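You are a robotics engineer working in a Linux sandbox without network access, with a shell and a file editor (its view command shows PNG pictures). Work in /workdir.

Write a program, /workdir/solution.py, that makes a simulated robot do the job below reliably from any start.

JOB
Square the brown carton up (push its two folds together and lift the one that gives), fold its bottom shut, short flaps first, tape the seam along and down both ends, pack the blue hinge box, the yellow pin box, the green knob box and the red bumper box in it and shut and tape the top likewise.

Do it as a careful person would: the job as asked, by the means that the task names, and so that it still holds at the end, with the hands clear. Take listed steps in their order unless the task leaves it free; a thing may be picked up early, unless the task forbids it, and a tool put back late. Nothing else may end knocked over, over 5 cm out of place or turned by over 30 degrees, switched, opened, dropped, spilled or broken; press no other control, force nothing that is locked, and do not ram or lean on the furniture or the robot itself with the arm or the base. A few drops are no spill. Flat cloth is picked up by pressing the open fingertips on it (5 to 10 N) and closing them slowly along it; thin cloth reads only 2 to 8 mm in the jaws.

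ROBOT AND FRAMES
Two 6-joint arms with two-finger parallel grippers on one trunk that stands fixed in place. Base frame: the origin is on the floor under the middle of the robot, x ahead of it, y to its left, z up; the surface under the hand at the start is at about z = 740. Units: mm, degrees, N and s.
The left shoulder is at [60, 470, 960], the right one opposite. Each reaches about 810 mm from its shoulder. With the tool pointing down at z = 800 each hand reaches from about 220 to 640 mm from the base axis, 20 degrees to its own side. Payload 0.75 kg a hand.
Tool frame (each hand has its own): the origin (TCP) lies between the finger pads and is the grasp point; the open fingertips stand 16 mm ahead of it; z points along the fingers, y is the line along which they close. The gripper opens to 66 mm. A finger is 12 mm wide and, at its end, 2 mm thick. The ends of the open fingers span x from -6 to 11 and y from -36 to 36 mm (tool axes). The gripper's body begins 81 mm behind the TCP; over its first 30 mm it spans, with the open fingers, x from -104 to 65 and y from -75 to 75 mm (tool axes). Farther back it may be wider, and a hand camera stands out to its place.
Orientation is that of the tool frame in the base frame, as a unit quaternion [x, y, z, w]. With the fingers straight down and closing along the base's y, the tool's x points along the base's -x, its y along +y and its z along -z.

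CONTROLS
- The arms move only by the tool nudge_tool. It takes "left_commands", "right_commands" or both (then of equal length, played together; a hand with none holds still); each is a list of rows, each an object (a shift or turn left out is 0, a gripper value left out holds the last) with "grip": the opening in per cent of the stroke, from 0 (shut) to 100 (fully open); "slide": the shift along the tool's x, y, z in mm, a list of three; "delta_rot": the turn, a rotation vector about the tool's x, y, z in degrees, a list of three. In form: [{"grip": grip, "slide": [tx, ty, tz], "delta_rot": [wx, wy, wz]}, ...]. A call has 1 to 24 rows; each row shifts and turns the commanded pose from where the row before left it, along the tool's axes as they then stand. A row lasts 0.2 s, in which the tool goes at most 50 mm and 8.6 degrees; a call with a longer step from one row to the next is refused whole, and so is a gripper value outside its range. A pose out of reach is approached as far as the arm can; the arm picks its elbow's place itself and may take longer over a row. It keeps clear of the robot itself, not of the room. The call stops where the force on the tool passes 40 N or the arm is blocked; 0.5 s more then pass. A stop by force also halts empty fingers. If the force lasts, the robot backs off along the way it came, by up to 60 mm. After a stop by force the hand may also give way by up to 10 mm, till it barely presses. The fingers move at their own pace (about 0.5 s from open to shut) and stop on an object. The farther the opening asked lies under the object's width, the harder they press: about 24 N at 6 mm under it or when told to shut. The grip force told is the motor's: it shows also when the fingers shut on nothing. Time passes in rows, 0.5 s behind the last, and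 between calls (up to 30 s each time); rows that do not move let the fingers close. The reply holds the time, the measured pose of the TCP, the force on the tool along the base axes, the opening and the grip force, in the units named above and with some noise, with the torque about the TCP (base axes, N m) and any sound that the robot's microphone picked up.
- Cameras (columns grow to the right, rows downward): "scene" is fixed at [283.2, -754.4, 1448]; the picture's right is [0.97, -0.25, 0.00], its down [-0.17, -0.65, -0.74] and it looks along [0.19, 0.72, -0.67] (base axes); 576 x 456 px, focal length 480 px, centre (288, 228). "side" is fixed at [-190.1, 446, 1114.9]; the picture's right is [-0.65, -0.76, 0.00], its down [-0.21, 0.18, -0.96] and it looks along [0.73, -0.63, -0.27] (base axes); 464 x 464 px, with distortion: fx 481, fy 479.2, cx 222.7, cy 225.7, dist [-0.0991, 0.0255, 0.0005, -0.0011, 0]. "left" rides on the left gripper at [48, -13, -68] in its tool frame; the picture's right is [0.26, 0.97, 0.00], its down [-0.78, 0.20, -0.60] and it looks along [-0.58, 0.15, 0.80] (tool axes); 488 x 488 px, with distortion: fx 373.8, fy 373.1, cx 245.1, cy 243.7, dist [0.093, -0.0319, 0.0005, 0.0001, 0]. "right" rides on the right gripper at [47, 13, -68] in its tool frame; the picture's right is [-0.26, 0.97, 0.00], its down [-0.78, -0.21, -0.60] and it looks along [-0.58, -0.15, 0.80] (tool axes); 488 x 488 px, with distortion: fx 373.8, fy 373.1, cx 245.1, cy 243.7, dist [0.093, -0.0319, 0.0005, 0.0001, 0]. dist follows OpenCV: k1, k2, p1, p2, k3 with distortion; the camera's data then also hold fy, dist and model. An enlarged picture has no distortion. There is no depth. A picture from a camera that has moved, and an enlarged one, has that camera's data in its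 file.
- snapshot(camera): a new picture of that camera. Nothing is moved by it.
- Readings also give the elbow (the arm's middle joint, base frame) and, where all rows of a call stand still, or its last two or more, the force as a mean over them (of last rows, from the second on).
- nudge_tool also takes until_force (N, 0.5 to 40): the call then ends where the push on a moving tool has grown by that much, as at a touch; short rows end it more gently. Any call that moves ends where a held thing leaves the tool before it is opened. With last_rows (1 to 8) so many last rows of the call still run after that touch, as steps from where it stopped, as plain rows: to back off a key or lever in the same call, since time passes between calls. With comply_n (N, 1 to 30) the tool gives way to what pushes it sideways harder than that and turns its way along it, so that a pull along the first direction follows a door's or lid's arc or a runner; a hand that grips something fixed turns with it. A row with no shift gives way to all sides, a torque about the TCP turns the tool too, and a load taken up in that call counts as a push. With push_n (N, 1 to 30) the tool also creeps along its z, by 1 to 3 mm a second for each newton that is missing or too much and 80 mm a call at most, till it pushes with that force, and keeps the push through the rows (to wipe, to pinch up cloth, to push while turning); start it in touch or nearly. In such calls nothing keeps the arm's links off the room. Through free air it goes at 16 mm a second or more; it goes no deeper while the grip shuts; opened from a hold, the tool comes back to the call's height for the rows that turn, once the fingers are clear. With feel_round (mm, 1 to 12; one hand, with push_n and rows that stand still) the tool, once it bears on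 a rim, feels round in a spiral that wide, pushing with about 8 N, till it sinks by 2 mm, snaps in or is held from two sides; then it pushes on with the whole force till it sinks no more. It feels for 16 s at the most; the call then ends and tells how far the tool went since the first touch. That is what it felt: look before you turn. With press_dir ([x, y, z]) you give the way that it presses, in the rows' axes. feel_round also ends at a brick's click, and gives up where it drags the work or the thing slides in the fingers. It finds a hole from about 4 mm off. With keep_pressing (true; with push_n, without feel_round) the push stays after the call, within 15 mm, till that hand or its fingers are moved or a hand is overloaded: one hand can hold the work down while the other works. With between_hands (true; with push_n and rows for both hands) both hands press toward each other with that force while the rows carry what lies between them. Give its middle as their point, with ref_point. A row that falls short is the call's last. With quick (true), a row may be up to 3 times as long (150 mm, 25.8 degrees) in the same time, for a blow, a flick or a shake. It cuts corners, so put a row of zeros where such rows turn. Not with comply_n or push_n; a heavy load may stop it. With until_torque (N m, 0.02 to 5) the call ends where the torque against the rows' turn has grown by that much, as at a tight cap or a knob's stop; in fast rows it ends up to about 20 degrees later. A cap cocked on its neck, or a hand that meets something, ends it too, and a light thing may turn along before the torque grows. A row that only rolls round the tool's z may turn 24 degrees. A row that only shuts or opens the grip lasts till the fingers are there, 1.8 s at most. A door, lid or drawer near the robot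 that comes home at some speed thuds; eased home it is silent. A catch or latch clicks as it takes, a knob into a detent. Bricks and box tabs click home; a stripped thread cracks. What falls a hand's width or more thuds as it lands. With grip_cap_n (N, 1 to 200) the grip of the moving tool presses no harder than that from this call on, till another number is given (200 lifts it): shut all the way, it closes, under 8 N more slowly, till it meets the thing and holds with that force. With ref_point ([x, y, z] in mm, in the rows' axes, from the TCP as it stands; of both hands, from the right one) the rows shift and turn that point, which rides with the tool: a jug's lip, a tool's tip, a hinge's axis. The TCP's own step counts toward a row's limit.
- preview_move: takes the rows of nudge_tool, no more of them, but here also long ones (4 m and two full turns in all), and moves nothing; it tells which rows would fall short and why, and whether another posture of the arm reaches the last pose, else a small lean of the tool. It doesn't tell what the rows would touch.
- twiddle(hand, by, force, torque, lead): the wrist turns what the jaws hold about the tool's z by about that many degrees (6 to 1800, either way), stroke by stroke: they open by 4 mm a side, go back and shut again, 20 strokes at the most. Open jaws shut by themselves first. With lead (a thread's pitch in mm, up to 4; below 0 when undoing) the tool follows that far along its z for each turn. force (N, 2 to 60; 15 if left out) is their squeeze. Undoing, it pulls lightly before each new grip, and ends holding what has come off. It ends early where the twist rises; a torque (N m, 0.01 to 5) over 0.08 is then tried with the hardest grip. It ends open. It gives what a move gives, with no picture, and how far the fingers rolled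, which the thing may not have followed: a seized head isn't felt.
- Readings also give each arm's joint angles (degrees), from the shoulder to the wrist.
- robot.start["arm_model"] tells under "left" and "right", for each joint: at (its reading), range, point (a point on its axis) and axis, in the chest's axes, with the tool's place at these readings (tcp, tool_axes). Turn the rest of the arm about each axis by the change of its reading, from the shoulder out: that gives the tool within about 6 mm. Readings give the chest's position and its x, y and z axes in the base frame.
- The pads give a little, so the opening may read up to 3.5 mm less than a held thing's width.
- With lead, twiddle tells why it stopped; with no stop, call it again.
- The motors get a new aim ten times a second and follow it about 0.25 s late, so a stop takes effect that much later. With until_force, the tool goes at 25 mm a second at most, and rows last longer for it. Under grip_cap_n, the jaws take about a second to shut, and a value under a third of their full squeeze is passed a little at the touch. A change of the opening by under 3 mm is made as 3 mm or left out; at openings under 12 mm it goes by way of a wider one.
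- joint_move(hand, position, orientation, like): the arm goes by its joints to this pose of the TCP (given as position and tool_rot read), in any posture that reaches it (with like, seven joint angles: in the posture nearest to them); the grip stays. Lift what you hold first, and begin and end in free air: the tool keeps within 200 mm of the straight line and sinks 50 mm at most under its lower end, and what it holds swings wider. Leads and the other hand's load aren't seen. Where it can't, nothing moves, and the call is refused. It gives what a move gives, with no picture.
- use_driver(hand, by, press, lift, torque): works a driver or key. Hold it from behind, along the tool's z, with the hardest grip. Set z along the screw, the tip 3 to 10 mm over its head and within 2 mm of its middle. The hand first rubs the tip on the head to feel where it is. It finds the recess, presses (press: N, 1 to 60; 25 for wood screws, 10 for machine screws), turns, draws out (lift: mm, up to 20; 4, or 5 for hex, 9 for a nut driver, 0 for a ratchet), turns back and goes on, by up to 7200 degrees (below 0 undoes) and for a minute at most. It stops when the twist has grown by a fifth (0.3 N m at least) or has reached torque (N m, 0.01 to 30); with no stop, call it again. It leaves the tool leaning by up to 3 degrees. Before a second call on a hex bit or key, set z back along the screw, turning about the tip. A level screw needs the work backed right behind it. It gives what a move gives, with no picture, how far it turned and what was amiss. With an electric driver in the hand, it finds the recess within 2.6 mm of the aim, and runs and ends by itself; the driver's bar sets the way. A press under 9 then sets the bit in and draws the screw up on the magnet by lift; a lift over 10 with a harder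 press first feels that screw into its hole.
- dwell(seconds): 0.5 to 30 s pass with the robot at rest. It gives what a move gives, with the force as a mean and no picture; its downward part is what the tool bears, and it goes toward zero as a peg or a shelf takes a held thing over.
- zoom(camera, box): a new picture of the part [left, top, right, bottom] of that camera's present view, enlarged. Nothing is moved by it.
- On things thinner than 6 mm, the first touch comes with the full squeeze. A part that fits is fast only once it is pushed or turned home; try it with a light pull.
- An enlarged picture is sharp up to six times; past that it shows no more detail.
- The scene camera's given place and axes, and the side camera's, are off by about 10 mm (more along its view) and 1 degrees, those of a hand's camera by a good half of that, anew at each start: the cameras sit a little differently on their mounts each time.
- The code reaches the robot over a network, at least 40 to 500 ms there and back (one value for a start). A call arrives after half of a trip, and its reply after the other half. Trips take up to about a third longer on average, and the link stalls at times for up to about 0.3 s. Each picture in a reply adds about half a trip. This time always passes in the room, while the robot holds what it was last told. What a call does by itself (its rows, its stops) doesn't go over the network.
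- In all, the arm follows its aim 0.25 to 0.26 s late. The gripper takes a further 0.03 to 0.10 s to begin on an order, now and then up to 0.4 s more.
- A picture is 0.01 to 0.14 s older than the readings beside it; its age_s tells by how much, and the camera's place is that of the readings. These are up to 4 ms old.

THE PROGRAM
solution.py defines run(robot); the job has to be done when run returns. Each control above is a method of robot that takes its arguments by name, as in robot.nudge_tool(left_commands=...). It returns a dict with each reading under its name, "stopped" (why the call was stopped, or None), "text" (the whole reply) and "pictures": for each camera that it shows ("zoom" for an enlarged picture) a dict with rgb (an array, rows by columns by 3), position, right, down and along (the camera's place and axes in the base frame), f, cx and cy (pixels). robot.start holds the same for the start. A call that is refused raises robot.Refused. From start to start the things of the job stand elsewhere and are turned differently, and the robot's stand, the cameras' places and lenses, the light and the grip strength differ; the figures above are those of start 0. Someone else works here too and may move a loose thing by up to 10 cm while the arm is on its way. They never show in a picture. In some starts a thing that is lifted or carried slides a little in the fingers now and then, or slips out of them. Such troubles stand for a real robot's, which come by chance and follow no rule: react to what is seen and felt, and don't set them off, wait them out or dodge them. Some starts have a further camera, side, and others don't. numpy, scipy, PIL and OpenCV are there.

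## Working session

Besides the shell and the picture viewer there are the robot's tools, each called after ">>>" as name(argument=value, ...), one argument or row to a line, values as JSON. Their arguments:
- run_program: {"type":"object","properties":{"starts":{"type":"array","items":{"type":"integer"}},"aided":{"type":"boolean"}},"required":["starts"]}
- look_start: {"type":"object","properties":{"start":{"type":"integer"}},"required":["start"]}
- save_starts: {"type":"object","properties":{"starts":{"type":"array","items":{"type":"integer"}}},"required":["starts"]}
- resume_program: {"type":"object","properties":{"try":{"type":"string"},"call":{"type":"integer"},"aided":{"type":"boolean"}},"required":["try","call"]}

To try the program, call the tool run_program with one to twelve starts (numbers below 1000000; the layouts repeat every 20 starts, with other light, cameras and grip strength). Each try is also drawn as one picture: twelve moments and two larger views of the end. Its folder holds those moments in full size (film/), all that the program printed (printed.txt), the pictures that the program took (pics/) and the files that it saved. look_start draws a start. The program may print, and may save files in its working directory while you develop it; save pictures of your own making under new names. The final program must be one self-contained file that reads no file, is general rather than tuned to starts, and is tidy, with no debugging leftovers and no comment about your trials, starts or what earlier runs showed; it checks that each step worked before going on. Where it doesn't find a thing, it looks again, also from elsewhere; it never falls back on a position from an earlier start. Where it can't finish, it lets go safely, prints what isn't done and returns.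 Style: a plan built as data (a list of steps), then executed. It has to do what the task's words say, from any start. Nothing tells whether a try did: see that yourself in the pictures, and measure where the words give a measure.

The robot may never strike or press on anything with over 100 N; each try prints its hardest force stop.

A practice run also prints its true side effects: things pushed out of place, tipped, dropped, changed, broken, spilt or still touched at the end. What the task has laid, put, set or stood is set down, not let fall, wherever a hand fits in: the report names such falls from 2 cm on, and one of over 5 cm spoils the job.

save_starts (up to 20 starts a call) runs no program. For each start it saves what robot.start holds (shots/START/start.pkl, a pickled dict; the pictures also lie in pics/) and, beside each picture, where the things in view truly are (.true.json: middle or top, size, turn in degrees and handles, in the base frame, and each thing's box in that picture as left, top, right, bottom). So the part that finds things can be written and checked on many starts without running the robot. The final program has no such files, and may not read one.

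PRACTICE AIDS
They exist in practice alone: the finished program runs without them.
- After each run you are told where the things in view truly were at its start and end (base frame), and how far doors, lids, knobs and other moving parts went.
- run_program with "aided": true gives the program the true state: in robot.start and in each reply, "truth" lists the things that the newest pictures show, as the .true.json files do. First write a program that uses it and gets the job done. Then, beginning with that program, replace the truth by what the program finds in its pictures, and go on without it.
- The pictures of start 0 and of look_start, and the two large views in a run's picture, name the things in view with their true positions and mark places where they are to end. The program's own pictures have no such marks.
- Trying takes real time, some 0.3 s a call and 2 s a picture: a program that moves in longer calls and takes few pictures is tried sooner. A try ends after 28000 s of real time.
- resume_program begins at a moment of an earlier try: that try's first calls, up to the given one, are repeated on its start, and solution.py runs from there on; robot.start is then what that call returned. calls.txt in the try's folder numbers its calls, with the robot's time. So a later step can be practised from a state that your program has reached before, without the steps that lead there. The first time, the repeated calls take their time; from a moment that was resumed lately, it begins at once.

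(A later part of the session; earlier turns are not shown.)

```bash
cd /workdir; cat src/50_erect.py src/55_shut.py
```

```text
# ---------------------------------------------------------------- squaring and moving the carton

def fingertip(point, along, camera, finger=0, width=66.0):
    """The tool's pose with the end of its fingers (finger 1 or -1: of that one alone) at a point."""
    R = axes(along, x=camera)
    return Pose(point - R @ vec(3, finger * (width / 2 + 1), 16), R)


def down(heading, pitch):
    return unit(heading) * cos(pitch) - Z * sin(pitch)


def at_level(point, z):
    return vec(point[0], point[1], z)


def slide_flat(job, goal):
    """Press two fingertips on the flat carton and slide it."""
    rig, carton = job.rig, job.carton
    start, end = [pose @ fingertip(-6.5 * Y, Y, Z) for pose in (carton.pose, carton.pose.toward(goal, 1.08))]
    pull = unit(end.p - start.p) * min(4, norm(end.p - start.p) / 8) - 8 * Z
    rig.travel("right", start + 50 * Z, start, end)
    rig.move("right", start + 10 * Z)
    rig.move("right", start, start.pushing(-8 * Z), step=5)
    rig.move("right", start.toward(end, 0.15).pushing(pull), end.pushing(pull), step=15, swing=3)
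    rig.move("right", end, end + 50 * Z, step=15)
    carton.pose = goal


def turn_flat(job, angle):
    """Push one end of the flat carton's near edge, so that it turns by about this angle."""
    rig, pose = job.rig, job.carton.pose
    end, front = -np.sign(angle), pose.R[:, 2]
    edge = at_level(pose(vec(170 * end, 0, Carton.RIM + 6)), TABLE + 1)
    touches = [fingertip(edge, down(front, pitch), camera * front) for pitch in (90, 75) for camera in (1, -1)]
    stroke = (3 - 185 * sin(abs(angle))) * front
    touch = max(touches, key=lambda t: min(20, rig.ease("right", [t + 12 * front, t + stroke], but=("carton", "table"))))
    rig.grip("right", 0)
    rig.travel("right", touch + 12 * front + 50 * Z, touch, touch + stroke)
    rig.move("right", touch + 12 * front, (touch + stroke).pushing(-front), step=8)
    rig.move("right", touch + stroke + 10 * front, touch + stroke + 10 * front + 50 * Z, step=15)
    job.carton.pose = pose.turned(angle * Z, pose(-30 * X))


def bring_flat(job, goal):
    """Bring the flat carton to where both hands reach its folds."""
    for _ in range(8):
        pose = see_carton(job)
        angle, roomy = wrap(goal.yaw - pose.yaw), goal.p + 42 * X
        if abs(angle) <= 3.5 and norm(goal.p - pose.p) < 10:
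            return
        if abs(angle) <= 3.5 or abs(angle) < 5 and norm(goal.p - pose.p) > 25:
            slide_flat(job, goal)
        elif norm((roomy - pose.p) / (22 + 2.5 * max(0, 14 - abs(angle)), 45, 45)) < 1:
            turn_flat(job, angle)
        else:
            slide_flat(job, Pose(roomy, pose.toward(goal, 0.2).R))
    raise Failed("the flat carton does not slide into place")


class Folds:
    """The two hands at the flat carton's folds, as the angle between its walls opens from 2 degrees."""

    def __init__(self, job):
        self.rig, pose = job.rig, job.carton.pose
        self.left, _, self.front = pose.R.T
        self.hinge = at_level(pose.p, TABLE) + self.left * (Carton.HALF_LENGTH + Carton.HALF_WIDTH * sin(job.carton.skew))
        self.raised = dict.fromkeys(HANDS, 0.0)   # how much too high each hand feels the table

    def low_fold(self, angle):
        """It is pushed to the right as the carton opens, to where both hands can clamp the tube."""
        return self.hinge - self.left * np.interp(angle, (25, 70), (0, 100))

    def high_fold(self, angle):
        return (self.low_fold(angle) + (Carton.CARD + 2 * Carton.HALF_WIDTH * sin(angle)) * Z
                - 2 * (Carton.HALF_LENGTH + Carton.HALF_WIDTH * cos(angle)) * self.left)

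    def stop(self, angle, out=0.0, up=0.0):
        up = up + self.raised["left"] + np.interp(angle, (20, 45), (2.5, 7))
        point = self.low_fold(angle) + (1 + out) * self.left + up * Z
        return fingertip(point, down(-self.left, np.interp(angle, (40, 70), (66, 42))), self.front, 1, 2)

    def lift(self, angle, out=0.0, up=0.0):
        point = self.high_fold(angle) - out * self.left + (self.raised["right"] + up) * Z
        return fingertip(point, down(self.left, 70), self.front, -1)

    def feel_table(self):
        """The folds only give where they are pushed within 2 mm of their creases."""
        rig, height = self.rig, self.high_fold(2)[2] - TABLE - 0.4

        def touch(up):
            return {"left": self.stop(2, 12, up - 1.7), "right": self.lift(2, 14, up - height)}

        rig.grip("left", 0)
        rig.travel("left", touch(60)["left"], self.stop(2), self.stop(97))
        rig.travel("right", touch(60)["right"], self.lift(2), self.lift(90), self.lift(134))
        rig.move_both({h: [pose] for h, pose in touch(10).items()}, step=15)
        rig.move_both({h: [pose, pose.pushing(-6 * Z)] for h, pose in touch(-2).items()}, step=4)
        note(self.job, "touch firm")
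        rig.move_both({h: [pose.pushing(-3 * Z)] for h, pose in touch(-1).items()}, step=4)
        note(self.job, "touch light")
        self.raised = {h: rig.pose(h).p[2] - pose.p[2] for h, pose in touch(0).items()}

    def squeeze(self, angles, forces):
        paths = {"left": [], "right": []}
        for angle, force in zip(angles, forces):
            push = (force * unit(self.low_fold(angle) + Carton.CARD * Z - self.high_fold(angle))
                    - np.interp(angle, (70, 90), (0, 3)) * Z)
            press = np.interp(angle, (20, 45), (4, 1))
            paths["left"].append(self.stop(angle).pushing(-(push @ self.left) * self.left - press * Z))
            paths["right"].append(self.lift(angle).pushing(push))
        self.rig.move_both(paths, step=6)

    def span(self):
        return norm(self.rig.pose("left")(vec(3, 2, 16)) - self.rig.pose("right")(vec(3, -34, 16)))

    def open(self, angle, force):
        """Squeeze and lift; True if the folds came as much nearer to each other as they must."""
        self.rig.move_both({"left": [self.stop(angle, 10).pushing(-3 * Z)], "right": [self.lift(angle, 10)]}, step=5)
        self.rig.settle(["right"], 0.8)
        self.squeeze((angle, angle), (4, force))
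        before = self.span()
        angles = np.linspace(angle, max(angle + 5, 36), 8)[1:]
        forces = np.interp(angles, (12, 25, 50), (force, 10, 7))
        self.squeeze(angles, forces)
        nearer = np.diff([norm(self.high_fold(a) - self.low_fold(a)) for a in (angles[-1], angle)])[0]
        note(self.job, f"opening: nearer {before - self.span():.1f} of {nearer:.1f} raised {np.array(list(self.raised.values()))}")
        if abs(before - self.span() - nearer) < 10:
            return True
        self.squeeze(np.r_[angles[::-1], angle], np.r_[forces[::-1], 0])
        self.rig.move_both({"left": [self.stop(angle, 10), self.stop(angle, 10, 60)],
                            "right": [self.lift(angle, 10), self.lift(angle, 10, 60)]}, step=15)
        return False

    def overbend(self, until):
        """The walls spring back by some 45 degrees, so they are held that far past square for a while."""
        rig, left = self.rig, self.left
        self.squeeze((42, 48, 55, 62, 70, 80, 90, 97), [7.5] + [7] * 7)
        rig.move("right", self.lift(97).pushing(2 * left - 8 * Z))
        rig.move("left", self.stop(97, 10), self.stop(97, 40, 60), self.stop(97, 150, 150))
        rig.move("right", *[self.lift(a).pushing(np.interp(a, (97, 125), (2, 0)) * left
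                                                 - np.interp(a, (97, 125), (8, 5)) * Z)
                            for a in np.linspace(97, until, 9)], step=10)
        rig.wait(4)
        note(self.job, "overbent")
        rig.move("right", *[self.lift(a).pushing(-np.interp(a, (88, 135), (0, 5)) * Z) for a in np.linspace(until, 88, 10)],
                 self.lift(88, 30, 10), self.lift(88, 100, 60), step=10)


def square_up(job, place):
    """Push the two folds together, lift the right one and bend the walls past square."""
    carton = job.carton
    for higher, force in ((0, 18), (-2, 22), (2, 22), (0, 26)):
        bring_flat(job, place)
        folds = Folds(job)
        folds.job = job
        folds.feel_table()
        folds.raised["right"] += higher
        if folds.open(90 - carton.skew, force):
            break
        job.rig.park("left")
    else:
        raise Failed("the carton does not open")
    folds.overbend(134)
    carton.pose = Pose(folds.low_fold(90) - Carton.HALF_LENGTH * folds.left + Carton.FLANK * Z, carton.pose.R)
    carton.skew = 0.0
    see_carton(job, free=("skew",))
    if abs(carton.skew) > 15:
        raise Failed("the carton does not stay square")


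def clamp(pose, hand, at, roll, pitch, gap=0.0, force=0.0):
    """A hand's two fingertips on its end wall, at (y, z); with no roll they lie across the tube."""
    inward = -SIDE[hand] * X
    R = rx(roll) @ axes(down(inward, pitch), x=-Z)
    end = vec(3 - 5 * np.clip(pitch / 12, -1, 1), 0, 16)
    return (pose @ Pose(vec(0, *at) - (Carton.END + gap) * inward - R @ end, R)).pushing(force * pose.R @ inward)


def carry(job, path, at, rolls, pitches, force, width):
    """Clamp the carton between the two hands and take it through these poses."""
    rig = job.rig

    def hands(*stations):
        return {h: [clamp(path[i], h, at, roll, pitches[i], gap, push) + up * Z for i, gap, push, up in stations]
                for h, roll in zip(HANDS, rolls)}

    before, after = hands((0, 20, 0, 30), (0, 20, 0, 0)), hands((-1, 22, 0, 0), (-1, 25, 0, 60))
    held = hands(*[(i, 0, force, 0) for i in range(len(path))])
    for hand in HANDS:
        rig.grip(hand, width)
        rig.travel(hand, *before[hand], *held[hand], *after[hand])
    rig.move_both(before)
    rig.move_both(hands((0, 0, 0, 0), (0, 0, force, 0)), step=5)
    note(job, "clamped")
    rig.move_both({h: poses[1:3] for h, poses in held.items()}, step=12, swing=4)
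    note(job, "lifted")
    rig.move_both({h: poses[3:-1] for h, poses in held.items()}, step=15, swing=5)
    note(job, "over")
    rig.move_both(hands((-1, 0, force, -1), (-1, 0, 0, 0), (-1, 22, 0, 0)), step=4)
    rig.move_both(after)
    job.carton.pose = path[-1]


def stand_up(job, goal):
    """Stand the open tube on its top flaps."""
    start = job.carton.pose
    swung = [Pose((start + 85 * Z).toward(goal + 35 * Z, share).p, start.toward(goal, share).R)
             for share in (0.2, 0.5, 0.8, 1)]
    path = [start, start + 40 * Z, *swung, goal + 8 * Z, goal]
    carry(job, path, (-22, 0), (0, 180), np.zeros(len(path)), 6, 66)
    job.rig.park("left")
    see_carton(job, free=("skew",))


def drag(job, goal):
    """Pinch the standing near flap and drag the carton to its place."""
    rig, carton = job.rig, job.carton
    for _ in range(3):
        shift, twist = carton.pose.gap(Pose(at_level(goal.p, carton.pose.p[2]), goal.R))
        if shift < 12 and twist < 4:
            return
        path = [carton.pose.toward(Pose(at_level(goal.p, carton.pose.p[2]), goal.R), s) for s in np.linspace(0, 1, 7)]
        pinches = [Pose((0, Carton.FLANK - Carton.CARD / 2, Carton.RIM - 8), axes(-Z, x=s * X)) for s in (1, -1)]
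        pinch = max(pinches, key=lambda pinch: rig.arms["right"].room([pose @ pinch for pose in path]))
        poses = [pose @ pinch for pose in path]
        rig.grip("right", 40)
        rig.travel("right", poses[0] + 60 * Z, *poses)
        rig.move("right", poses[0], step=12)
        rig.grip("right", 0, grip_cap_n=14)
        note(job, "pinched")
        rig.move("right", *[pose + 2 * Z for pose in poses], poses[-1], step=10, swing=4)
        rig.grip("right", 40, grip_cap_n=200)
        rig.move("right", poses[-1] + 60 * Z, step=15)
        carton.pose = path[-1]
        see_carton(job, free=("skew", "short flaps"))
    raise Failed("the carton does not follow the hand")


def tip_over(job, goal):
    """Lay the carton, shut end up, on its far wall, so that its open end faces the robot."""
    carton = job.carton
    start = carton.pose
    swung = [placed(*(start.p + share * (goal.p - start.p))[:2], TABLE + height,
                    start.yaw + share * wrap(goal.yaw - start.yaw), roll)
             for share, height, roll in ((0.7, 160, 0), (1, 175, 30), (1, 160, 60), (1, 110, 88))]
    path = [start, start + 20 * Z, *swung, goal @ Pose(R=rx(180))]
    carry(job, path, (46, 25), (-30, -30), (18, 18, 0, 0, 0, 12, 12), 10, 46)
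    carton.pose, carton.upper, carton.lower = goal, np.zeros(4), 90.0
    job.rig.park("left")
    see_carton(job)


def raise_up(job, goal):
    """Pinch the lying carton's upper flap and roll the carton onto its bottom."""
    rig, carton = job.rig, job.carton
    start, ways = carton.pose, []
    for camera, slant, bend in product((1, -1), (0, 20, 40, -20), (0, 15)):
        poses = []
        for share in np.linspace(0, 1, 9):
            tilt = 90 * (1 - share)
            pose = placed(*(start.p + share * (goal.p - start.p))[:2],
                          TABLE + Carton.FLANK * sin(tilt) + (Carton.LID + 1.6) * cos(tilt),
                          start.yaw + share * wrap(goal.yaw - start.yaw), -tilt)
            crease = Pose((0, Carton.CARD / 2 - Carton.FLANK, Carton.LONG_CREASE), rx(bend * (1 - share)))
            poses.append(pose @ crease @ Pose(76 * Z, ry(-slant) @ axes(-Z, x=camera * X)))
        room = rig.ease("right", [poses[0].back(40), *poses], but=("carton",))
        ways.append((min(25, room) - 0.1 * (bend + abs(slant)), poses))
    poses = max(ways, key=lambda way: way[0])[1]
    rig.grip("right", 66)
    rig.travel("right", poses[0].back(40), *poses)
    rig.move("right", poses[0], step=10)
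    rig.grip("right", 0, grip_cap_n=20)
    note(job, "pinched")
    rig.move("right", *poses[1:], step=12, swing=4)
    rig.grip("right", 40, grip_cap_n=200)
    rig.move("right", poses[-1].back(60), step=15)
    carton.pose = goal
    see_carton(job)


# ---------------------------------------------------------------- folding an end shut

def on_flap(side, angle, radius, gap=0.0):
    """A point on an upper flap's outer face, in the carton's frame, and that face's normal."""
    out = (X, Y, -X, -Y)[side]
    reach, crease = (Carton.FLANK, Carton.LONG_CREASE) if side % 2 else (Carton.END, Carton.SHORT_CREASE)
    normal, along = out * cos(angle) + Z * sin(angle), Z * cos(angle) - out * sin(angle)
    return (reach - Carton.CARD / 2) * out + crease * Z + radius * along + (2 + gap) * normal, normal


def fold_short_flaps(job):
    """Both hands bend the short flaps far past flat, since the card springs back."""
    rig, carton = job.rig, job.carton

    def push(hand, angle, force=0.0, gap=0.0):
        side = Carton.LEFT if hand == "left" else Carton.RIGHT
        point, normal = on_flap(side, angle, np.interp(angle, (0, 90), (65, 55)), gap)
        along = down(-SIDE[hand] * X, np.interp(angle, (0, 135), (40, 64)))
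        return (carton.pose @ fingertip(point, along, Z)).pushing(-force * carton.pose.R @ normal)

    paths = {h: [push(h, 0, 0, 25)] + [push(h, a, 4 * min(1, a / 50)) for a in np.linspace(0, 124, 14)] for h in HANDS}
    for hand in HANDS:
        rig.grip(hand, 0)
        rig.travel(hand, *paths[hand])
    rig.move_both(paths, step=8)
    rig.wait(4)
    note(job, "overbent")
    rig.move_both({h: [push(h, 105), push(h, 85), push(h, 60), push(h, 60).back(90)] for h in HANDS}, step=12)
    carton.upper[[Carton.LEFT, Carton.RIGHT]] = 75
    rig.park("left")
    see_carton(job, free=("skew", "short flaps"))
    if carton.upper[[Carton.LEFT, Carton.RIGHT]].min() < 55:
        raise Failed("a short flap does not stay folded")


def wedge(pose, y, z, tilt=0.0):
    return pose @ fingertip(vec(0, y, z), down(-Y, 90 - tilt), Y)


def wedge_short_flaps(job):
    """The right hand's jaws open between the short flaps' edges and take them down flat."""
    rig, pose = job.rig, job.carton.pose
    angle = job.carton.upper[[Carton.LEFT, Carton.RIGHT]].mean()
    depth = 2 + (Carton.END - Carton.CARD / 2 - Carton.FLAP * sin(angle) - 34.5) / 0.445   # the fingers taper
    entry, end = Carton.SHORT_CREASE + Carton.FLAP * cos(angle) - depth, Carton.SHORT_CREASE - 2 - depth
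    rig.grip("right", 36)
    rig.travel("right", wedge(pose, 10, 175), wedge(pose, 14, 20))
    rig.move("right", wedge(pose, 13, 100))
    rig.settle(["right"], 1.5)
    rig.move("right", wedge(pose, 14, entry), step=10)
    rig.grip("right", 66)
    rig.move("right", *[wedge(pose, 14, z, tilt).pushing(-3 * Z) for z, tilt in ((min(entry, end + 9), 0), (end, 3))],
             step=5)
    rig.grip("right", rig.width("right") + 3)
    job.carton.upper[[Carton.LEFT, Carton.RIGHT]] = 90
    note(job, "wedged")


CRADLE = axes((-0.71, 0.36, -0.6), y=vec(0, 0.857, 0.515))   # one finger on the far flap, one beside the far wall
UPPER_TIP, LOWER_TIP = vec(3, 34, 16), vec(3, -34, 16)


def far_radius(angle):
    """The finger starts near the flap's edge and slides inward early, so that the other one clears the wall."""
    return np.interp(angle, (8, 42), (72, 54))


def push_far(pose, angle, force=0.0, gap=0.0, inward=0.0, steeper=0.0):
    point, _ = on_flap(Carton.FAR, angle, far_radius(angle), gap)
    _, normal = on_flap(Carton.FAR, min(90, angle + steeper), 0)
    return (pose @ Pose(point + 55 * X - CRADLE @ UPPER_TIP, CRADLE)).pushing(pose.R @ (inward * Y - force * normal))


def push_near(pose, angle, force=0.0, gap=0.0):
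    point, _ = on_flap(Carton.NEAR, angle, np.interp(angle, (35, 90), (75, 53)), gap)
    _, normal = on_flap(Carton.NEAR, min(90, angle + 18), 0)
    return (pose @ fingertip(point - 45 * X, -Z, X, -1)).pushing(-force * pose.R @ normal)


def hold_seam(pose, up=0.0, force=0.0, x=45.0):
    """The left hand's open fingers, one on each long flap."""
    return (pose @ fingertip(vec(x, 0, Carton.LID + up), down(-X, 40), Z)).pushing(-force * Z)


def flap_angle(side, tip):
    """How far a long flap is folded that a fingertip (in the carton's frame) lies on."""
    return atan2(Carton.FLANK - tip[1] * (1 if side == Carton.NEAR else -1), tip[2] - Carton.LONG_CREASE)


def fold_far_flap(job):
    """The left hand folds the far flap, which takes the short flaps over from the right hand.

    The right hand also keeps the carton from sliding, so it stays in for as long as the flap gets past it.
    """
    rig, pose = job.rig, job.carton.pose

    def fold(angle, give_up):
        torque = 460.0
        for _ in range(10):
            goal = min(angle + 14, 88)
            rig.move("left", *[push_far(pose, a, torque / far_radius(a) * min(1, a / 10), steeper=min(a, 15))
                               for a in np.linspace(angle, goal, 4)[1:]], step=7)
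            angle = max(0, flap_angle(Carton.FAR, pose.inv()(rig.pose("left")(UPPER_TIP))))
            note(job, f"goal {goal:.0f} felt {angle:.0f} torque {torque:.0f} tip {pose.inv()(rig.pose('left')(UPPER_TIP))}")
            if angle >= 80 or give_up < angle < goal - 9:
                return angle
            torque = np.clip(torque + np.clip((goal - angle - 2) * 9, -60, 90), 250, 800)
        raise Failed("the far flap does not fold")

    rig.grip("left", 66)
    rig.travel("left", push_far(pose, 0, gap=25), *[push_far(pose, a) for a in np.linspace(0, 90, 7)])
    rig.move("left", push_far(pose, 0), step=8)
    angle = fold(0, give_up=54)
    rig.move("left", push_far(pose, min(90, angle + 6), 9, steeper=20), step=5)
    rig.grip("right", 40)
    rig.move("right", wedge(pose, 17, 50), wedge(pose, 14, 175), step=15)
    note(job, "wedge out", "right")
    if angle < 80:
        fold(angle, give_up=90)
    rig.move("left", push_far(pose, 90, 12, inward=1), step=6)
    job.carton.upper[Carton.FAR] = 90
    see_carton(job, free=("long flaps",))
    job.carton.pose = pose


def fold_near_flap(job):
    """The right hand folds the near flap against the left hand, which then holds both down."""
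    rig, carton = job.rig, job.carton
    first = carton.pose

    def felt():   # the left hand's lower finger lies on the far wall
        carton.pose = first + first.R[:, 1] * (first.inv()(rig.pose("left")(LOWER_TIP))[1] + Carton.FLANK + 2)
        return carton.pose

    pose = felt()
    rig.grip("right", 66)
    rig.travel("right", push_near(pose, 0, gap=22) + 50 * Z, *[push_near(pose, a) for a in np.linspace(0, 90, 7)])
    rig.move("right", push_near(pose, 0, gap=22), push_near(pose, 0), step=10)
    angle, force = 0.0, 6.0
    for _ in range(12):
        goal = min(angle + 15, 90)
        path = [push_near(pose, a, force * min(1, a / 10)) for a in np.linspace(angle, goal, 4)[1:]]
        rig.move_both({"right": path,
                       "left": [push_far(first, 90, 12, inward=1.5 - p.force @ first.R[:, 1]) for p in path]}, step=7)
        pose = felt()
        angle = max(0, flap_angle(Carton.NEAR, pose.inv()(rig.pose("right")(LOWER_TIP))))
        note(job, f"goal {goal:.0f} felt {angle:.0f} force {force:.1f}")
        if angle >= 80:
            break
        force = np.clip(force + np.clip((goal - angle - 3) * 0.1, -1, 1), 5, 11)
    else:
        raise Failed("the near flap does not fold")
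    rig.move_both({"right": [push_near(pose, 90, 16)], "left": [push_far(first, 90, 9, inward=1)]}, step=5)
    pose, carton.upper[Carton.NEAR] = felt(), 90
    rig.move("left", push_far(pose, 90), *[push_far(pose, 90, gap=gap) - 20 * pose.R[:, 1] for gap in (25, 60)], step=10)
    note(job, "left off")
    rig.travel("left", hold_seam(pose, 35, x=50), hold_seam(pose))
    rig.move("left", hold_seam(pose, 8), hold_seam(pose), hold_seam(pose, force=18), step=6)
    rig.move("right", push_near(pose, 90), push_near(pose, 90, gap=50), step=10)
    see_carton(job, free=("long flaps",))
    if carton.upper[[Carton.NEAR, Carton.FAR]].min() < 80:
        raise Failed("the long flaps do not lie flat")
```

```bash
cd /workdir; cat src/60_tape.py src/65_pack.py src/90_plan.py; cat dev/aid.py; cat dev/b.sh
```

```text
# ---------------------------------------------------------------- taping

TAIL = 45.0   # how far the tape goes down each end
LEAN = -12.0  # of the gun, from hanging head down, as it rolls up the first end and along the seam


def gun_over(carton, x, up, lean):
    """The gun's pose with its roller over the seam's line, so far above the shut end."""
    R = ry(lean) @ np.column_stack([-Z, -X, Y])
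    return carton @ Pose(vec(x, 0, Carton.LID + up) - R @ Gun.ROLLER, R)


def gun_ways(job, lying):
    """The tool's poses that raise the lying gun on its head, and those that carry it to the carton."""
    grasp, ways = job.hold.inv(), []
    over = gun_over(job.carton.pose, -175, -52, LEAN)(grasp.p)
    for swing in (100, 70, 40, -100, -70):
        rising = []
        for angle in (0, 10, 20, 30, 40, 48, 55, 62, 70):
            pose = lying.turned(lying.R[:, 1] * angle, lying(vec(153, 0, -Gun.HEIGHT)))
            pose = pose + (lying(grasp.p) - pose(grasp.p)) * (1, 1, 0)
            rising.append(pose.turned(Z * swing * angle / 70, pose(grasp.p)) @ grasp)
        first, last = lying.yaw + swing, job.carton.pose.yaw + 90 - 360 * (swing < 0)
        carried = [Pose(rising[-1].p + 60 * Z + share * (over - rising[-1].p - 60 * Z),
                        axes(rz(first + (last - first) * (0.1 + 0.9 * share)) @ X, x=-Z) @ grasp.R)
                   for share in np.linspace(0, 1, 7)]
        ways.append((job.rig.arms["right"].room(rising + carried), rising, carried))
    return max(ways, key=lambda way: way[0])[1:]


def take_gun(job):
    rig = job.rig
    lying = see_gun(job)
    job.hold, job.gun_home = Gun.GRASP.inv(), job.gun_home or lying
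    rising, carried = gun_ways(job, lying)
    rig.grip("right", 50)
    rig.travel("right", rising[0].back(90), *rising, *carried)
    rig.move("right", rising[0].back(30))
    rig.settle(["right"])
    note(job, "at the gun", "right")
    rig.move("right", rising[0], step=10)
    rig.grip("right", 0)
    rig.wait()
    if abs(rig.width("right") - Gun.HANDLE_WIDTH) > 6:
        raise Failed("the hand has missed the tape gun")
    see_hold(job)
    rig.load["right"] = (2.0, np.zeros(3))
    rig.move("right", *rising[1:], step=12, swing=4)
    see_hold(job)
    del rig.blocks["gun"]
    rig.load["right"] = (Gun.WEIGHT, job.hold(Gun.BALANCE))
    rig.held["right"] = [np.c_[job.hold(Gun.BALLS[:, :3]), Gun.BALLS[:, 3]]]
    rig.move("right", *carried, step=20, swing=6)
    see_hold(job)


def roll(job, x, up, lean=LEAN, along=0.0, press=0.0):
    """The tool's pose that has the roller at a place, pushing along the seam and down.

    The gun twists between the soft pads, so the hand turns past it by as much.
    """
    pose = job.carton.pose
    gun, force = gun_over(pose, x, up, lean), pose.R @ vec(along, 0, -press)
    tool = gun @ job.hold.inv()
    job.rig.point["right"] = job.hold(Gun.ROLLER)
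    torque = np.cross(gun(Gun.ROLLER) - tool.p, force) + np.cross(gun(Gun.BALANCE) - tool.p, Gun.WEIGHT * Z)
    return tool.turned(gun.R[:, 2] * (torque @ gun.R[:, 2]) / 90, tool.p).pushing(force)


def pin(pose, up=0.0, force=0.0, along=0.0):
    """The left hand's shut fingers on the far flap, out of the gun's way."""
    tool = fingertip(vec(80, -66, Carton.LID + up), down(rz(-55) @ -X, 30), Z)
    return (pose @ tool).pushing(pose.R @ vec(along, 0, -force))


def tape_first_end(job):
    """Roll up the right end wall."""
    rig, carton, wall = job.rig, job.carton, -Carton.END - Gun.ROLLER_RADIUS
    holding, before = rig.aimed("left"), carton.pose
    rig.move("right", roll(job, wall - 15, -TAIL), roll(job, wall, -TAIL), step=8)
    rig.move_both({"right": [roll(job, wall, -TAIL, along=6.5)],
                   "left": [holding.pushing(holding.force - 3 * before.R[:, 0])]}, step=3)
    note(job, "wall", *HANDS)
    rig.move("right", roll(job, wall, 0, along=6.5), step=6)
    note(job, "wall top", "right")
    glance_at_carton(job, "left")
    holding = (holding + (carton.pose.p - before.p) * (1, 1, 0)).pushing(holding.force)
    rig.move_both({"right": [roll(job, x, up) for x, up in ((-137, 4), (-139, 25), (-130, 35), (-112, 30))],
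                   "left": [holding] * 4}, step=8)
    see_hold(job)


def tape_seam(job):
    """Roll along the seam; once the tape holds the flaps, the left hand makes way."""
    rig, carton, up = job.rig, job.carton, Gun.ROLLER_RADIUS
    rig.move("right", roll(job, -112, up), roll(job, -112, up, along=1, press=9), step=4)
    note(job, "landed", *HANDS)
    rig.move("right", roll(job, -45, up, along=2, press=9), step=8)
    note(job, "rolled", *HANDS)
    holding = rig.aimed("left")
    rig.move("left", holding.pushing(0 * Z), holding + 25 * Z, step=8)
    glance_at_carton(job, "left")
    rig.grip("left", 0)
    rig.travel("left", pin(carton.pose, 30), pin(carton.pose))
    rig.move("left", pin(carton.pose, 5), pin(carton.pose), pin(carton.pose, force=14), step=6)
    rig.move("right", roll(job, 30, up, along=2, press=9), step=8)
    note(job, "rolled", "right")
    rig.move("right", roll(job, 114, up, along=2, press=9), step=8)
    note(job, "rolled", *HANDS)


def tape_last_end(job):
    """Roll down the left end wall and tilt the blade into the tape."""
    rig, pose = job.rig, job.carton.pose
    see_hold(job)
    rig.move("right", *[roll(job, *place) for place in ((116, 14), (124, 28, 5), (150, 24, 35), (158, -18, 60))],
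             step=10, swing=5)
    see_hold(job)
    rig.move_both({"right": [roll(job, 130, -18, 60), roll(job, 130, -18, 60, -6)],
                   "left": [pin(pose, force=16), pin(pose, force=18, along=3)]}, step=4)
    note(job, "wall", "right")
    rig.move("right", roll(job, 130, -TAIL, 60, -6), step=6)
    note(job, "wall end", "right")
    rig.move("right", roll(job, 134, -TAIL, 45, -4), roll(job, 138, -TAIL, 32, -4), step=6, swing=3)
    note(job, "cut")
    rig.move_both({"right": [roll(job, 146, -TAIL, 30), roll(job, 180, 8 - TAIL, 25), roll(job, 180, 40, 10)],
                   "left": [pin(pose, force=12)] * 3}, step=15)
    rig.move("left", pin(pose), pin(pose, 40), step=10)
    rig.park("left")


def put_gun_back(job):
    rig = job.rig
    rig.move("right", roll(job, 100, 50, 0), roll(job, -100, 50), roll(job, -175, 50))
    see_hold(job)
    rising, carried = gun_ways(job, job.gun_home)
    rig.move("right", *carried[::-1], step=25, swing=6)
    rig.point["right"] = np.zeros(3)
    rig.move("right", rising[-1] + 15 * Z, rising[-1], step=10)
    rig.load["right"], rig.held["right"] = (2.0, np.zeros(3)), []
    rig.move("right", *rising[::-1], step=12, swing=4)
    rig.load["right"] = (0.0, np.zeros(3))
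    rig.move("right", rising[0])
    note(job, "down", "right")
    rig.grip("right", 50)
    rig.move("right", rising[0].back(90), step=15)
    job.hold, job.gun.pose, rig.blocks["gun"] = None, job.gun_home, job.gun
    shift, twist = see_gun(job).gap(job.gun_home)
    note(job, f"gun back {shift:.0f} mm {twist:.0f} deg")


def check_tape(job):
    see_carton(job, free=("long flaps",))
    see_carton(job, "left", free=("long flaps",))
    job.rig.park("left")


# ---------------------------------------------------------------- packing

RELAY = vec(222, -62, 0)   # beside the carton's left end, where both hands reach


def box_grasp(box, camera, lean):
    return fingertip(max(7, box.size[2] - 20) * Z, ry(lean) @ -Z, camera * X)


def facing(pose, direction):
    return pose if pose.R[:, 0] @ direction > 0 else pose @ Pose(R=rz(180))


def take_box(job, hand, box, start, way, grasps):
    """Grip a box so that the hand can take it along this way; returns the tool's pose on it."""
    rig = job.rig
    grasp = max(grasps, key=lambda g: min(20, rig.arms[hand].room([p @ g for p in [start + 70 * Z, start, *way]])))
    rig.grip(hand, min(66, box.size[1] + 18))
    rig.travel(hand, *[pose @ grasp for pose in [start + 70 * Z, start, *way]])
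    rig.move(hand, (start + 35 * Z) @ grasp)
    rig.settle([hand], 1.5)
    note(job, "over the box", hand)
    rig.move(hand, start @ grasp, step=10)
    if abs(rig.grip(hand, 0, grip_cap_n=14) - box.size[1]) > 6:
        raise Failed(f"the hand has missed the {box.name}")
    del rig.blocks[box.name]
    return grasp


def fetch_box(job, name):
    """The left hand brings a box to where the right one can take it."""
    rig, box = job.rig, job.boxes[name]
    spot = Pose(at_level(job.carton.pose(RELAY), TABLE), job.carton.pose.R)
    start = facing(see_box(job, "left", box), Y)
    way = [start + 65 * Z, spot + 75 * Z, spot + 20 * Z, spot]
    grasp = take_box(job, "left", box, start, way, [box_grasp(box, 1, lean) for lean in (15, 25, 35)])
    rig.move("left", *[pose @ grasp for pose in way[:-1]], step=25)
    rig.move("left", spot @ grasp, step=6)
    note(job, "set down", "left")
    rig.grip("left", box.size[1] + 16, grip_cap_n=200)
    rig.move("left", (spot + 80 * Z) @ grasp)
    box.pose, rig.blocks[name] = spot, box
    rig.park("left")


def pack_box(job, name):
    rig, box, carton = job.rig, job.boxes[name], job.carton.pose
    (x, y), tilt = box.seat, 14 * np.sign(box.seat[1])   # tilted, so that the hand clears the long flaps

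    def inside(y, up, tilt=0.0):
        return carton @ Pose((x, y, Carton.FLOOR - 1.2 + up + box.size[1] / 2 * abs(sin(tilt))), rx(tilt))

    start = facing(see_box(job, "right", box), carton.R[:, 0])
    way = [start + 215 * Z, inside(0, 208), inside(0, 65), inside(y, 47, tilt), inside(y, 0, tilt)]
    grasp = take_box(job, "right", box, start, way, [box_grasp(box, -1, -11 * np.sign(x))])
    poses = [pose @ grasp for pose in way]
    rig.move("right", *poses[:2], inside(0, 123) @ grasp)
    rig.settle(["right"], 1.5)
    rig.move("right", *poses[2:], step=10, swing=4)
    note(job, "set down", "right")
    rig.grip("right", box.size[1] + 8, grip_cap_n=200)
    rig.move("right", *poses[:0:-1], step=15, swing=5)
    box.pose = carton @ Pose((x, y, Carton.FLOOR))
    note(job, "out", "right")


# ---------------------------------------------------------------- the plan

class Job:
    """What the steps know and hand on."""

    def __init__(self, robot):
        self.rig = Rig(robot)
        self.carton = self.gun = None
        self.gun_home = None   # where the gun lay
        self.hold = None       # the gun's pose in the right tool's frame, while it is held
        self.boxes = {name: Box(name, *facts) for name, *facts in BOXES}
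        self.rig.blocks.update(FURNITURE)


def get_ready(job):
    rig = job.rig
    for hand in HANDS:
        rig.jump(hand, rig.PARKED[hand])
    views = survey(rig)
    if min(fit_joint_zeros(rig, views).values()) < 100:
        raise Failed("the hand cameras see too little to set the arms by")
    find_things(job, views)


def shut_and_tape(end):
    return [(f"hold the {end}'s short flaps flat", wedge_short_flaps),
            (f"fold the {end}'s far flap", fold_far_flap),
            (f"fold the {end}'s near flap", fold_near_flap),
            ("take the tape gun", take_gun),
            (f"tape the {end}'s first end", tape_first_end),
            (f"tape the {end}'s seam", tape_seam),
            (f"tape the {end}'s last end", tape_last_end),
            ("put the tape gun back", put_gun_back),
            (f"check the {end}'s tape", check_tape)]


FLAT_PLACE = placed(381, -245, TABLE + 6.5, 90, -90)
PLAN = [
    ("set the arms and find the things", get_ready),
    ("slide the flat carton within reach", bring_flat, FLAT_PLACE),
    ("square the carton up", square_up, FLAT_PLACE),
    ("stand it bottom up", stand_up, placed(385, -170, TABLE + Carton.RIM, 90)),
    ("fold the bottom's short flaps", fold_short_flaps),
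    ("turn the carton for taping", drag, placed(385, -185, 0, 130)),
    *shut_and_tape("bottom"),
    ("lay the carton on its side", tip_over, placed(440, -230, TABLE + Carton.FLANK, 105, -90)),
    ("stand it on its bottom", raise_up, placed(394, -203, TABLE + Carton.LID, 130)),
    ("bring the carton into place", drag, placed(398, -203, 0, 130)),
    *[step for name, *_ in BOXES for step in ((f"fetch the {name}", fetch_box, name),
                                              (f"pack the {name}", pack_box, name))],
    ("look at the packed carton", see_carton),
    ("fold the top's short flaps", fold_short_flaps),
    *shut_and_tape("top"),
]


# ---- development overlay
import os, pickle, time, sys
np.set_printoptions(precision=1, suppress=True, linewidth=200)
DRY = 'dry' in globals()
class Counting:
    def __init__(s, robot, n=0):
        s._r = robot; s.n = n; s.start = robot.start; s.Refused = robot.Refused; s.truth = robot.start.get('truth'); s.known = {}
    def __getattr__(s, name):
        f = getattr(s._r, name)
        def g(**kw):
            s.n += 1; r = f(**kw)
            if r.get('truth'): s.truth = r['truth']
            if r.get('stopped'): say(f'   #{s.n} STOPPED: {r["stopped"]}', True)
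            for k in r:
                if 'sound' in k or 'heard' in k: say(f'   #{s.n} {k} {r[k]}')
            odd = [l for l in r.get('text', '').splitlines() if not l.startswith(('clock', 'left', 'right', 'chest', 'heard', 'truth', 'stops so far')) and name in ('nudge_tool', 'joint_move')]
            if odd and not r.get('stopped'): say(f'   #{s.n} text: {str(odd)[:300]}')
            return r
        return g
def say(s, loud=False):
    s = s.replace(', ', ',')
    if DRY: return
    with open('notes.txt', 'a') as f: f.write(s + '\n')
    if loud: print(s)
class _P(pickle.Pickler):
    def persistent_id(s, o):
        if isinstance(o, type) and globals().get(o.__name__) is o and o.__name__ != 'Rotation': return 'c:' + o.__name__
        if isinstance(o, Counting): return 'robot'
        if isinstance(o, np.ndarray) and o.dtype == np.uint8 and o.ndim == 3: return b'png' + cv2.imencode('.png', o)[1].tobytes()
def dump(name, job, obj):
    if DRY: return
    with open(name, 'wb') as f: pickle.dump(job.rig.robot.n, f); _P(f, 4).dump(obj)
def undump(path, robot=None):
    with open(path, 'rb') as f:
        n = pickle.load(f); c = Counting(robot, n) if robot else None
        class U(pickle.Unpickler):
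            def persistent_load(s, i):
                if isinstance(i, bytes): return cv2.imdecode(np.frombuffer(i[3:], np.uint8), 1)
                return c if i == 'robot' else globals()[i[2:]]
        return U(f).load()
def short_names(truth): return {t['name'].replace('brown carton ', '').replace('brown ', ''): t for t in truth or []}
def things(job): return short_names(job.rig.robot.truth)
def true_carton(T, guess):
    th = 90.
    for n in ('left wall', 'right wall'):
        if n in T: th = T[n]['now']
    if 'back wall' in T: th = 180 - T['back wall']['now']
    d = vec(-cos(th), sin(th), 0); n = vec(sin(th), cos(th), 0)
    W = {'front': -85 * d - Y * 1.75, 'back': 85 * d + Y * 1.75, 'left': 120 * X + 1.75 * n, 'right': -120 * X - 1.75 * n}
    A = []; B = []
    for k, w in W.items():
        t = T.get('carton' if k == 'front' else k + ' wall')
        if t: A.append(w); B.append(t['centre'])
        for e, s in (('top', 1), ('bottom', -1)):
            t = T.get(f'{k} {e} flap')
            if t: A.append(w + Z * s * (50.6 if k in ('front', 'back') else 47)); B.append(t['pivot'])
    if len(A) < 3: return None
    A = np.array(A); B = np.array(B); R = Rotation.align_vectors(B - B.mean(0), A - A.mean(0))[0].as_matrix()
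    K = Pose(B.mean(0) - R @ A.mean(0), R)
    top = guess is not None and np.mean(guess.lower) > 45
    names = ('left', 'back', 'right', 'front') if top else ('left', 'front', 'right', 'back')
    upper = [T.get(f"{k} {'top' if top else 'bottom'} flap", {}).get('now', guess.upper[i] if guess else 0) for i, k in enumerate(names)]
    return Carton(K if top else K @ Pose(R=rx(180)), th - 90 if top else 90 - th, upper, 90. if top else 0.)
def level(P):
    if abs(P.R[2, 2]) > .7: return placed(*P.p, P.yaw)
    return placed(*P.p, P.yaw, -90)
def true_hold(job, T, twisted=False):
    t = T.get('red tape gun')
    if t is None: return None
    P = job.rig.pose('right').inv(); c = P(t['centre']); d = c - P(t['handles'][0])
    w = -unit(np.cross(d, Y)); u = turn(-w * atan2(17, 93.4)) @ unit(d); H = Pose(c, np.column_stack([u, np.cross(w, u), w]))
    v = H.R[:, 1]
    return H if twisted else H.turned(np.degrees(np.cross(v, np.sign(v[1]) * Y)), np.zeros(3))
def true_flat(t): return placed(*t['centre'][:2], t['foot_top_z'][0], t['yaw'])
def force(rig, h):
    arm = rig.arms[h]; q = arm.read_joints(rig.reply); aim = arm.joints(rig.sent[h], rig.aim[h])
    if aim is None: return np.zeros(3)
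    J = np.column_stack([arm.give(q + arm.zero, e) for e in np.eye(3)]); d = aim - q - arm.sag(q + arm.zero) - arm.FRICTION * rig.trend[h]
    w = 1 / (arm.FRICTION + 0.1); return np.linalg.lstsq(J * w[:, None], d * w, rcond=None)[0]
def ints(v): return str(np.round(v).astype(int).tolist())
def record(job, kind, view, **more):
    dump(f'see_{job.rig.robot.n:03d}_{kind}.pk', job, dict(job=job, view=view, truth=job.rig.robot.truth, **more))
def note(job, text, *cams):
    rig = job.rig
    if DRY: return
    T = things(job); s = f'#{rig.robot.n} {text}'
    for h in HANDS:
        if norm(rig.joints(h) - rig.PARKED[h]) > 9: s += f" {h[0].upper()}e{ints(rig.pose(h).p - rig.aimed(h).p)} f{ints(force(rig, h))} w{rig.width(h):.0f}"
    c = true_carton(T, job.carton)
    if c:
        s += f" | d{ints(job.carton.pose.R.T @ (c.pose.p - job.carton.pose.p))} r{ints(turn_of(job.carton.pose.R.T @ c.pose.R))} k{c.skew:.0f} u{ints(c.upper)}"
    if job.hold is not None and true_hold(job, T) and c:
        H = true_hold(job, T, True); g = true_hold(job, T).inv(); G = rig.pose('right') @ H; u = c.pose.R.T @ G.R[:, 0]
        s += f" | hold{ints(g.p)} phi{atan2(-g.R[2, 2], g.R[0, 2]):.0f} tw{np.degrees(np.arcsin(H.inv().R[0, 1])):.0f} roller{ints(c.pose.inv()(G(Gun.ROLLER)) - Carton.LID * Z)} lean{atan2(-u[0], -u[2]):.0f}"
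    for n, b in job.boxes.items():
        if n not in rig.blocks and n in T and c and text in ('set down', 'out'): s += f" {n[0]}{ints(c.pose.inv()(T[n]['centre']))}t{T[n]['tilt']}"
    say(s)
    if PICTURES:
        for h in cams: record(job, 'note' + h[0], rig.look(h), text=text)
def show_state(job):
    T = things(job); c = true_carton(T, job.carton)
    return f"{ints(c.pose.p)} yaw{c.pose.yaw:.0f} k{c.skew:.0f} u{ints(c.upper)}" if c else ''
REAL = {k: globals().get(k) for k in ('fit_carton', 'fit_gun', 'fit_box', 'fit_hold', 'find_things')}
def fit_carton(job, view, free):
    if DRY: return True
    record(job, 'carton', view, free=free)
    if 'carton' not in TRUTH: ok = REAL['fit_carton'](job, view, free); note(job, f'saw carton {ok}'); return ok
    note(job, 'see carton'); c = true_carton(things(job), job.carton)
    if c is None: return False
    job.carton.pose, job.carton.skew, job.carton.upper = level(c.pose), c.skew, c.upper
    return True
def fit_gun(job, view):
    if DRY: return True
    record(job, 'gun', view); t = things(job).get('red tape gun')
    if 'gun' not in TRUTH:
        ok = REAL['fit_gun'](job, view); say(f"   saw gun {ok} {job.gun.pose.p} {job.gun.pose.yaw:.1f} true {t and (t['centre'], t['yaw'], t['tilt'])}"); return ok
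    say(f"   gun {t and (t['centre'], t['yaw'], t['tilt'])}")
    if t: job.gun.pose = true_flat(t) + 29 * Z
    return t is not None
def fit_box(job, view, box):
    if DRY: return True
    record(job, 'box', view, name=box.name); t = things(job).get(box.name)
    if 'box' not in TRUTH:
        ok = REAL['fit_box'](job, view, box); say(f"   saw {box.name} {ok} {box.pose.p} {box.pose.yaw:.1f} true {t and (t['centre'], t['yaw'], t['tilt'])}"); return ok
    say(f"   {box.name} {t and (t['centre'], t['yaw'], t['tilt'])}")
    if t: box.pose = true_flat(t)
    return t is not None
def fit_hold(job, view):
    if DRY: return
    record(job, 'hold', view)
    if 'hold' not in TRUTH:
        REAL['fit_hold'](job, view); g = job.hold.inv(); say(f"   saw hold{ints(g.p)} phi{atan2(-g.R[2, 2], g.R[0, 2]):.0f}")
    else: job.hold = true_hold(job, things(job)) or job.hold
    note(job, 'hold')
def find_things(job, views):
    dump('survey.pk', job, dict(job=job, views=views, truth=job.rig.robot.truth))
    if 'things' not in TRUTH: REAL['find_things'](job, views); note(job, 'found'); return
    T = short_names(job.rig.robot.start['truth']) | things(job); c = true_carton(T, None)
    job.carton = Carton(level(c.pose), 88.); job.gun = Gun(placed(470, -550, 769, 10))
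    if 'red tape gun' in T: job.gun.pose = true_flat(T['red tape gun']) + 29 * Z
    for n, b in job.boxes.items(): b.pose = true_flat(T[n])
    t = T.get('carton leaflet'); say(f'leaflet {t}')
    leaf = Thing(Pose((615, -230, 740), ry(18)), cuboid((0, -240, -5), (120, 240, 285)))
    job.rig.blocks.update(job.boxes, carton=job.carton, gun=job.gun, leaflet=leaf)
def run(robot):
    first = 0
    if RESUME:
        job, first = undump(f'/workdir/runs/{RESUME}.ck', robot); job.rig.robot.truth = job.rig.reply.get('truth')
        if DRY: dry.rig = job.rig
    else: job = Job(Counting(robot))
    for i, (what, step, *arguments) in enumerate(PLAN):
        if i < first: continue
        if i >= LAST: break
        say(f'== {i} {what}'); t = time.time()
        try: step(job, *arguments)
        except (Failed, robot.Refused) as why:
            say(f'FAILED {i} {what} at #{job.rig.robot.n}: {why}', True); note(job, 'failed')
            if DRY: raise
            return
        if DRY: dry_tell(job, f'{i} {what}'); continue
        job.rig.wait(); dump(f'{i + 1:02d}.ck', job, (job, i + 1))
        say(f'-- {i + 1:02d}.ck call {job.rig.robot.n} {time.time() - t:.0f}s {show_state(job)}')
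    print('ran to the end', job.rig.robot.n, show_state(job))
#!/bin/bash
# dev/b.sh "RESUME=..;LAST=..;TRUTH=.." [extra files]  -> solution.py (dev build)
cd /workdir; S="$1"; shift
{ cat src/*.py dev/aid.py "$@"; echo "RESUME=None; LAST=99; PICTURES=True; TRUTH=('things','carton','gun','box','hold')"; echo "$S"; } > solution.py
python3 -m pyflakes solution.py 2>/dev/null | grep -v "redefinition\|imported but" | head; python3 -c "compile(open('solution.py').read(),'s','exec')"
```

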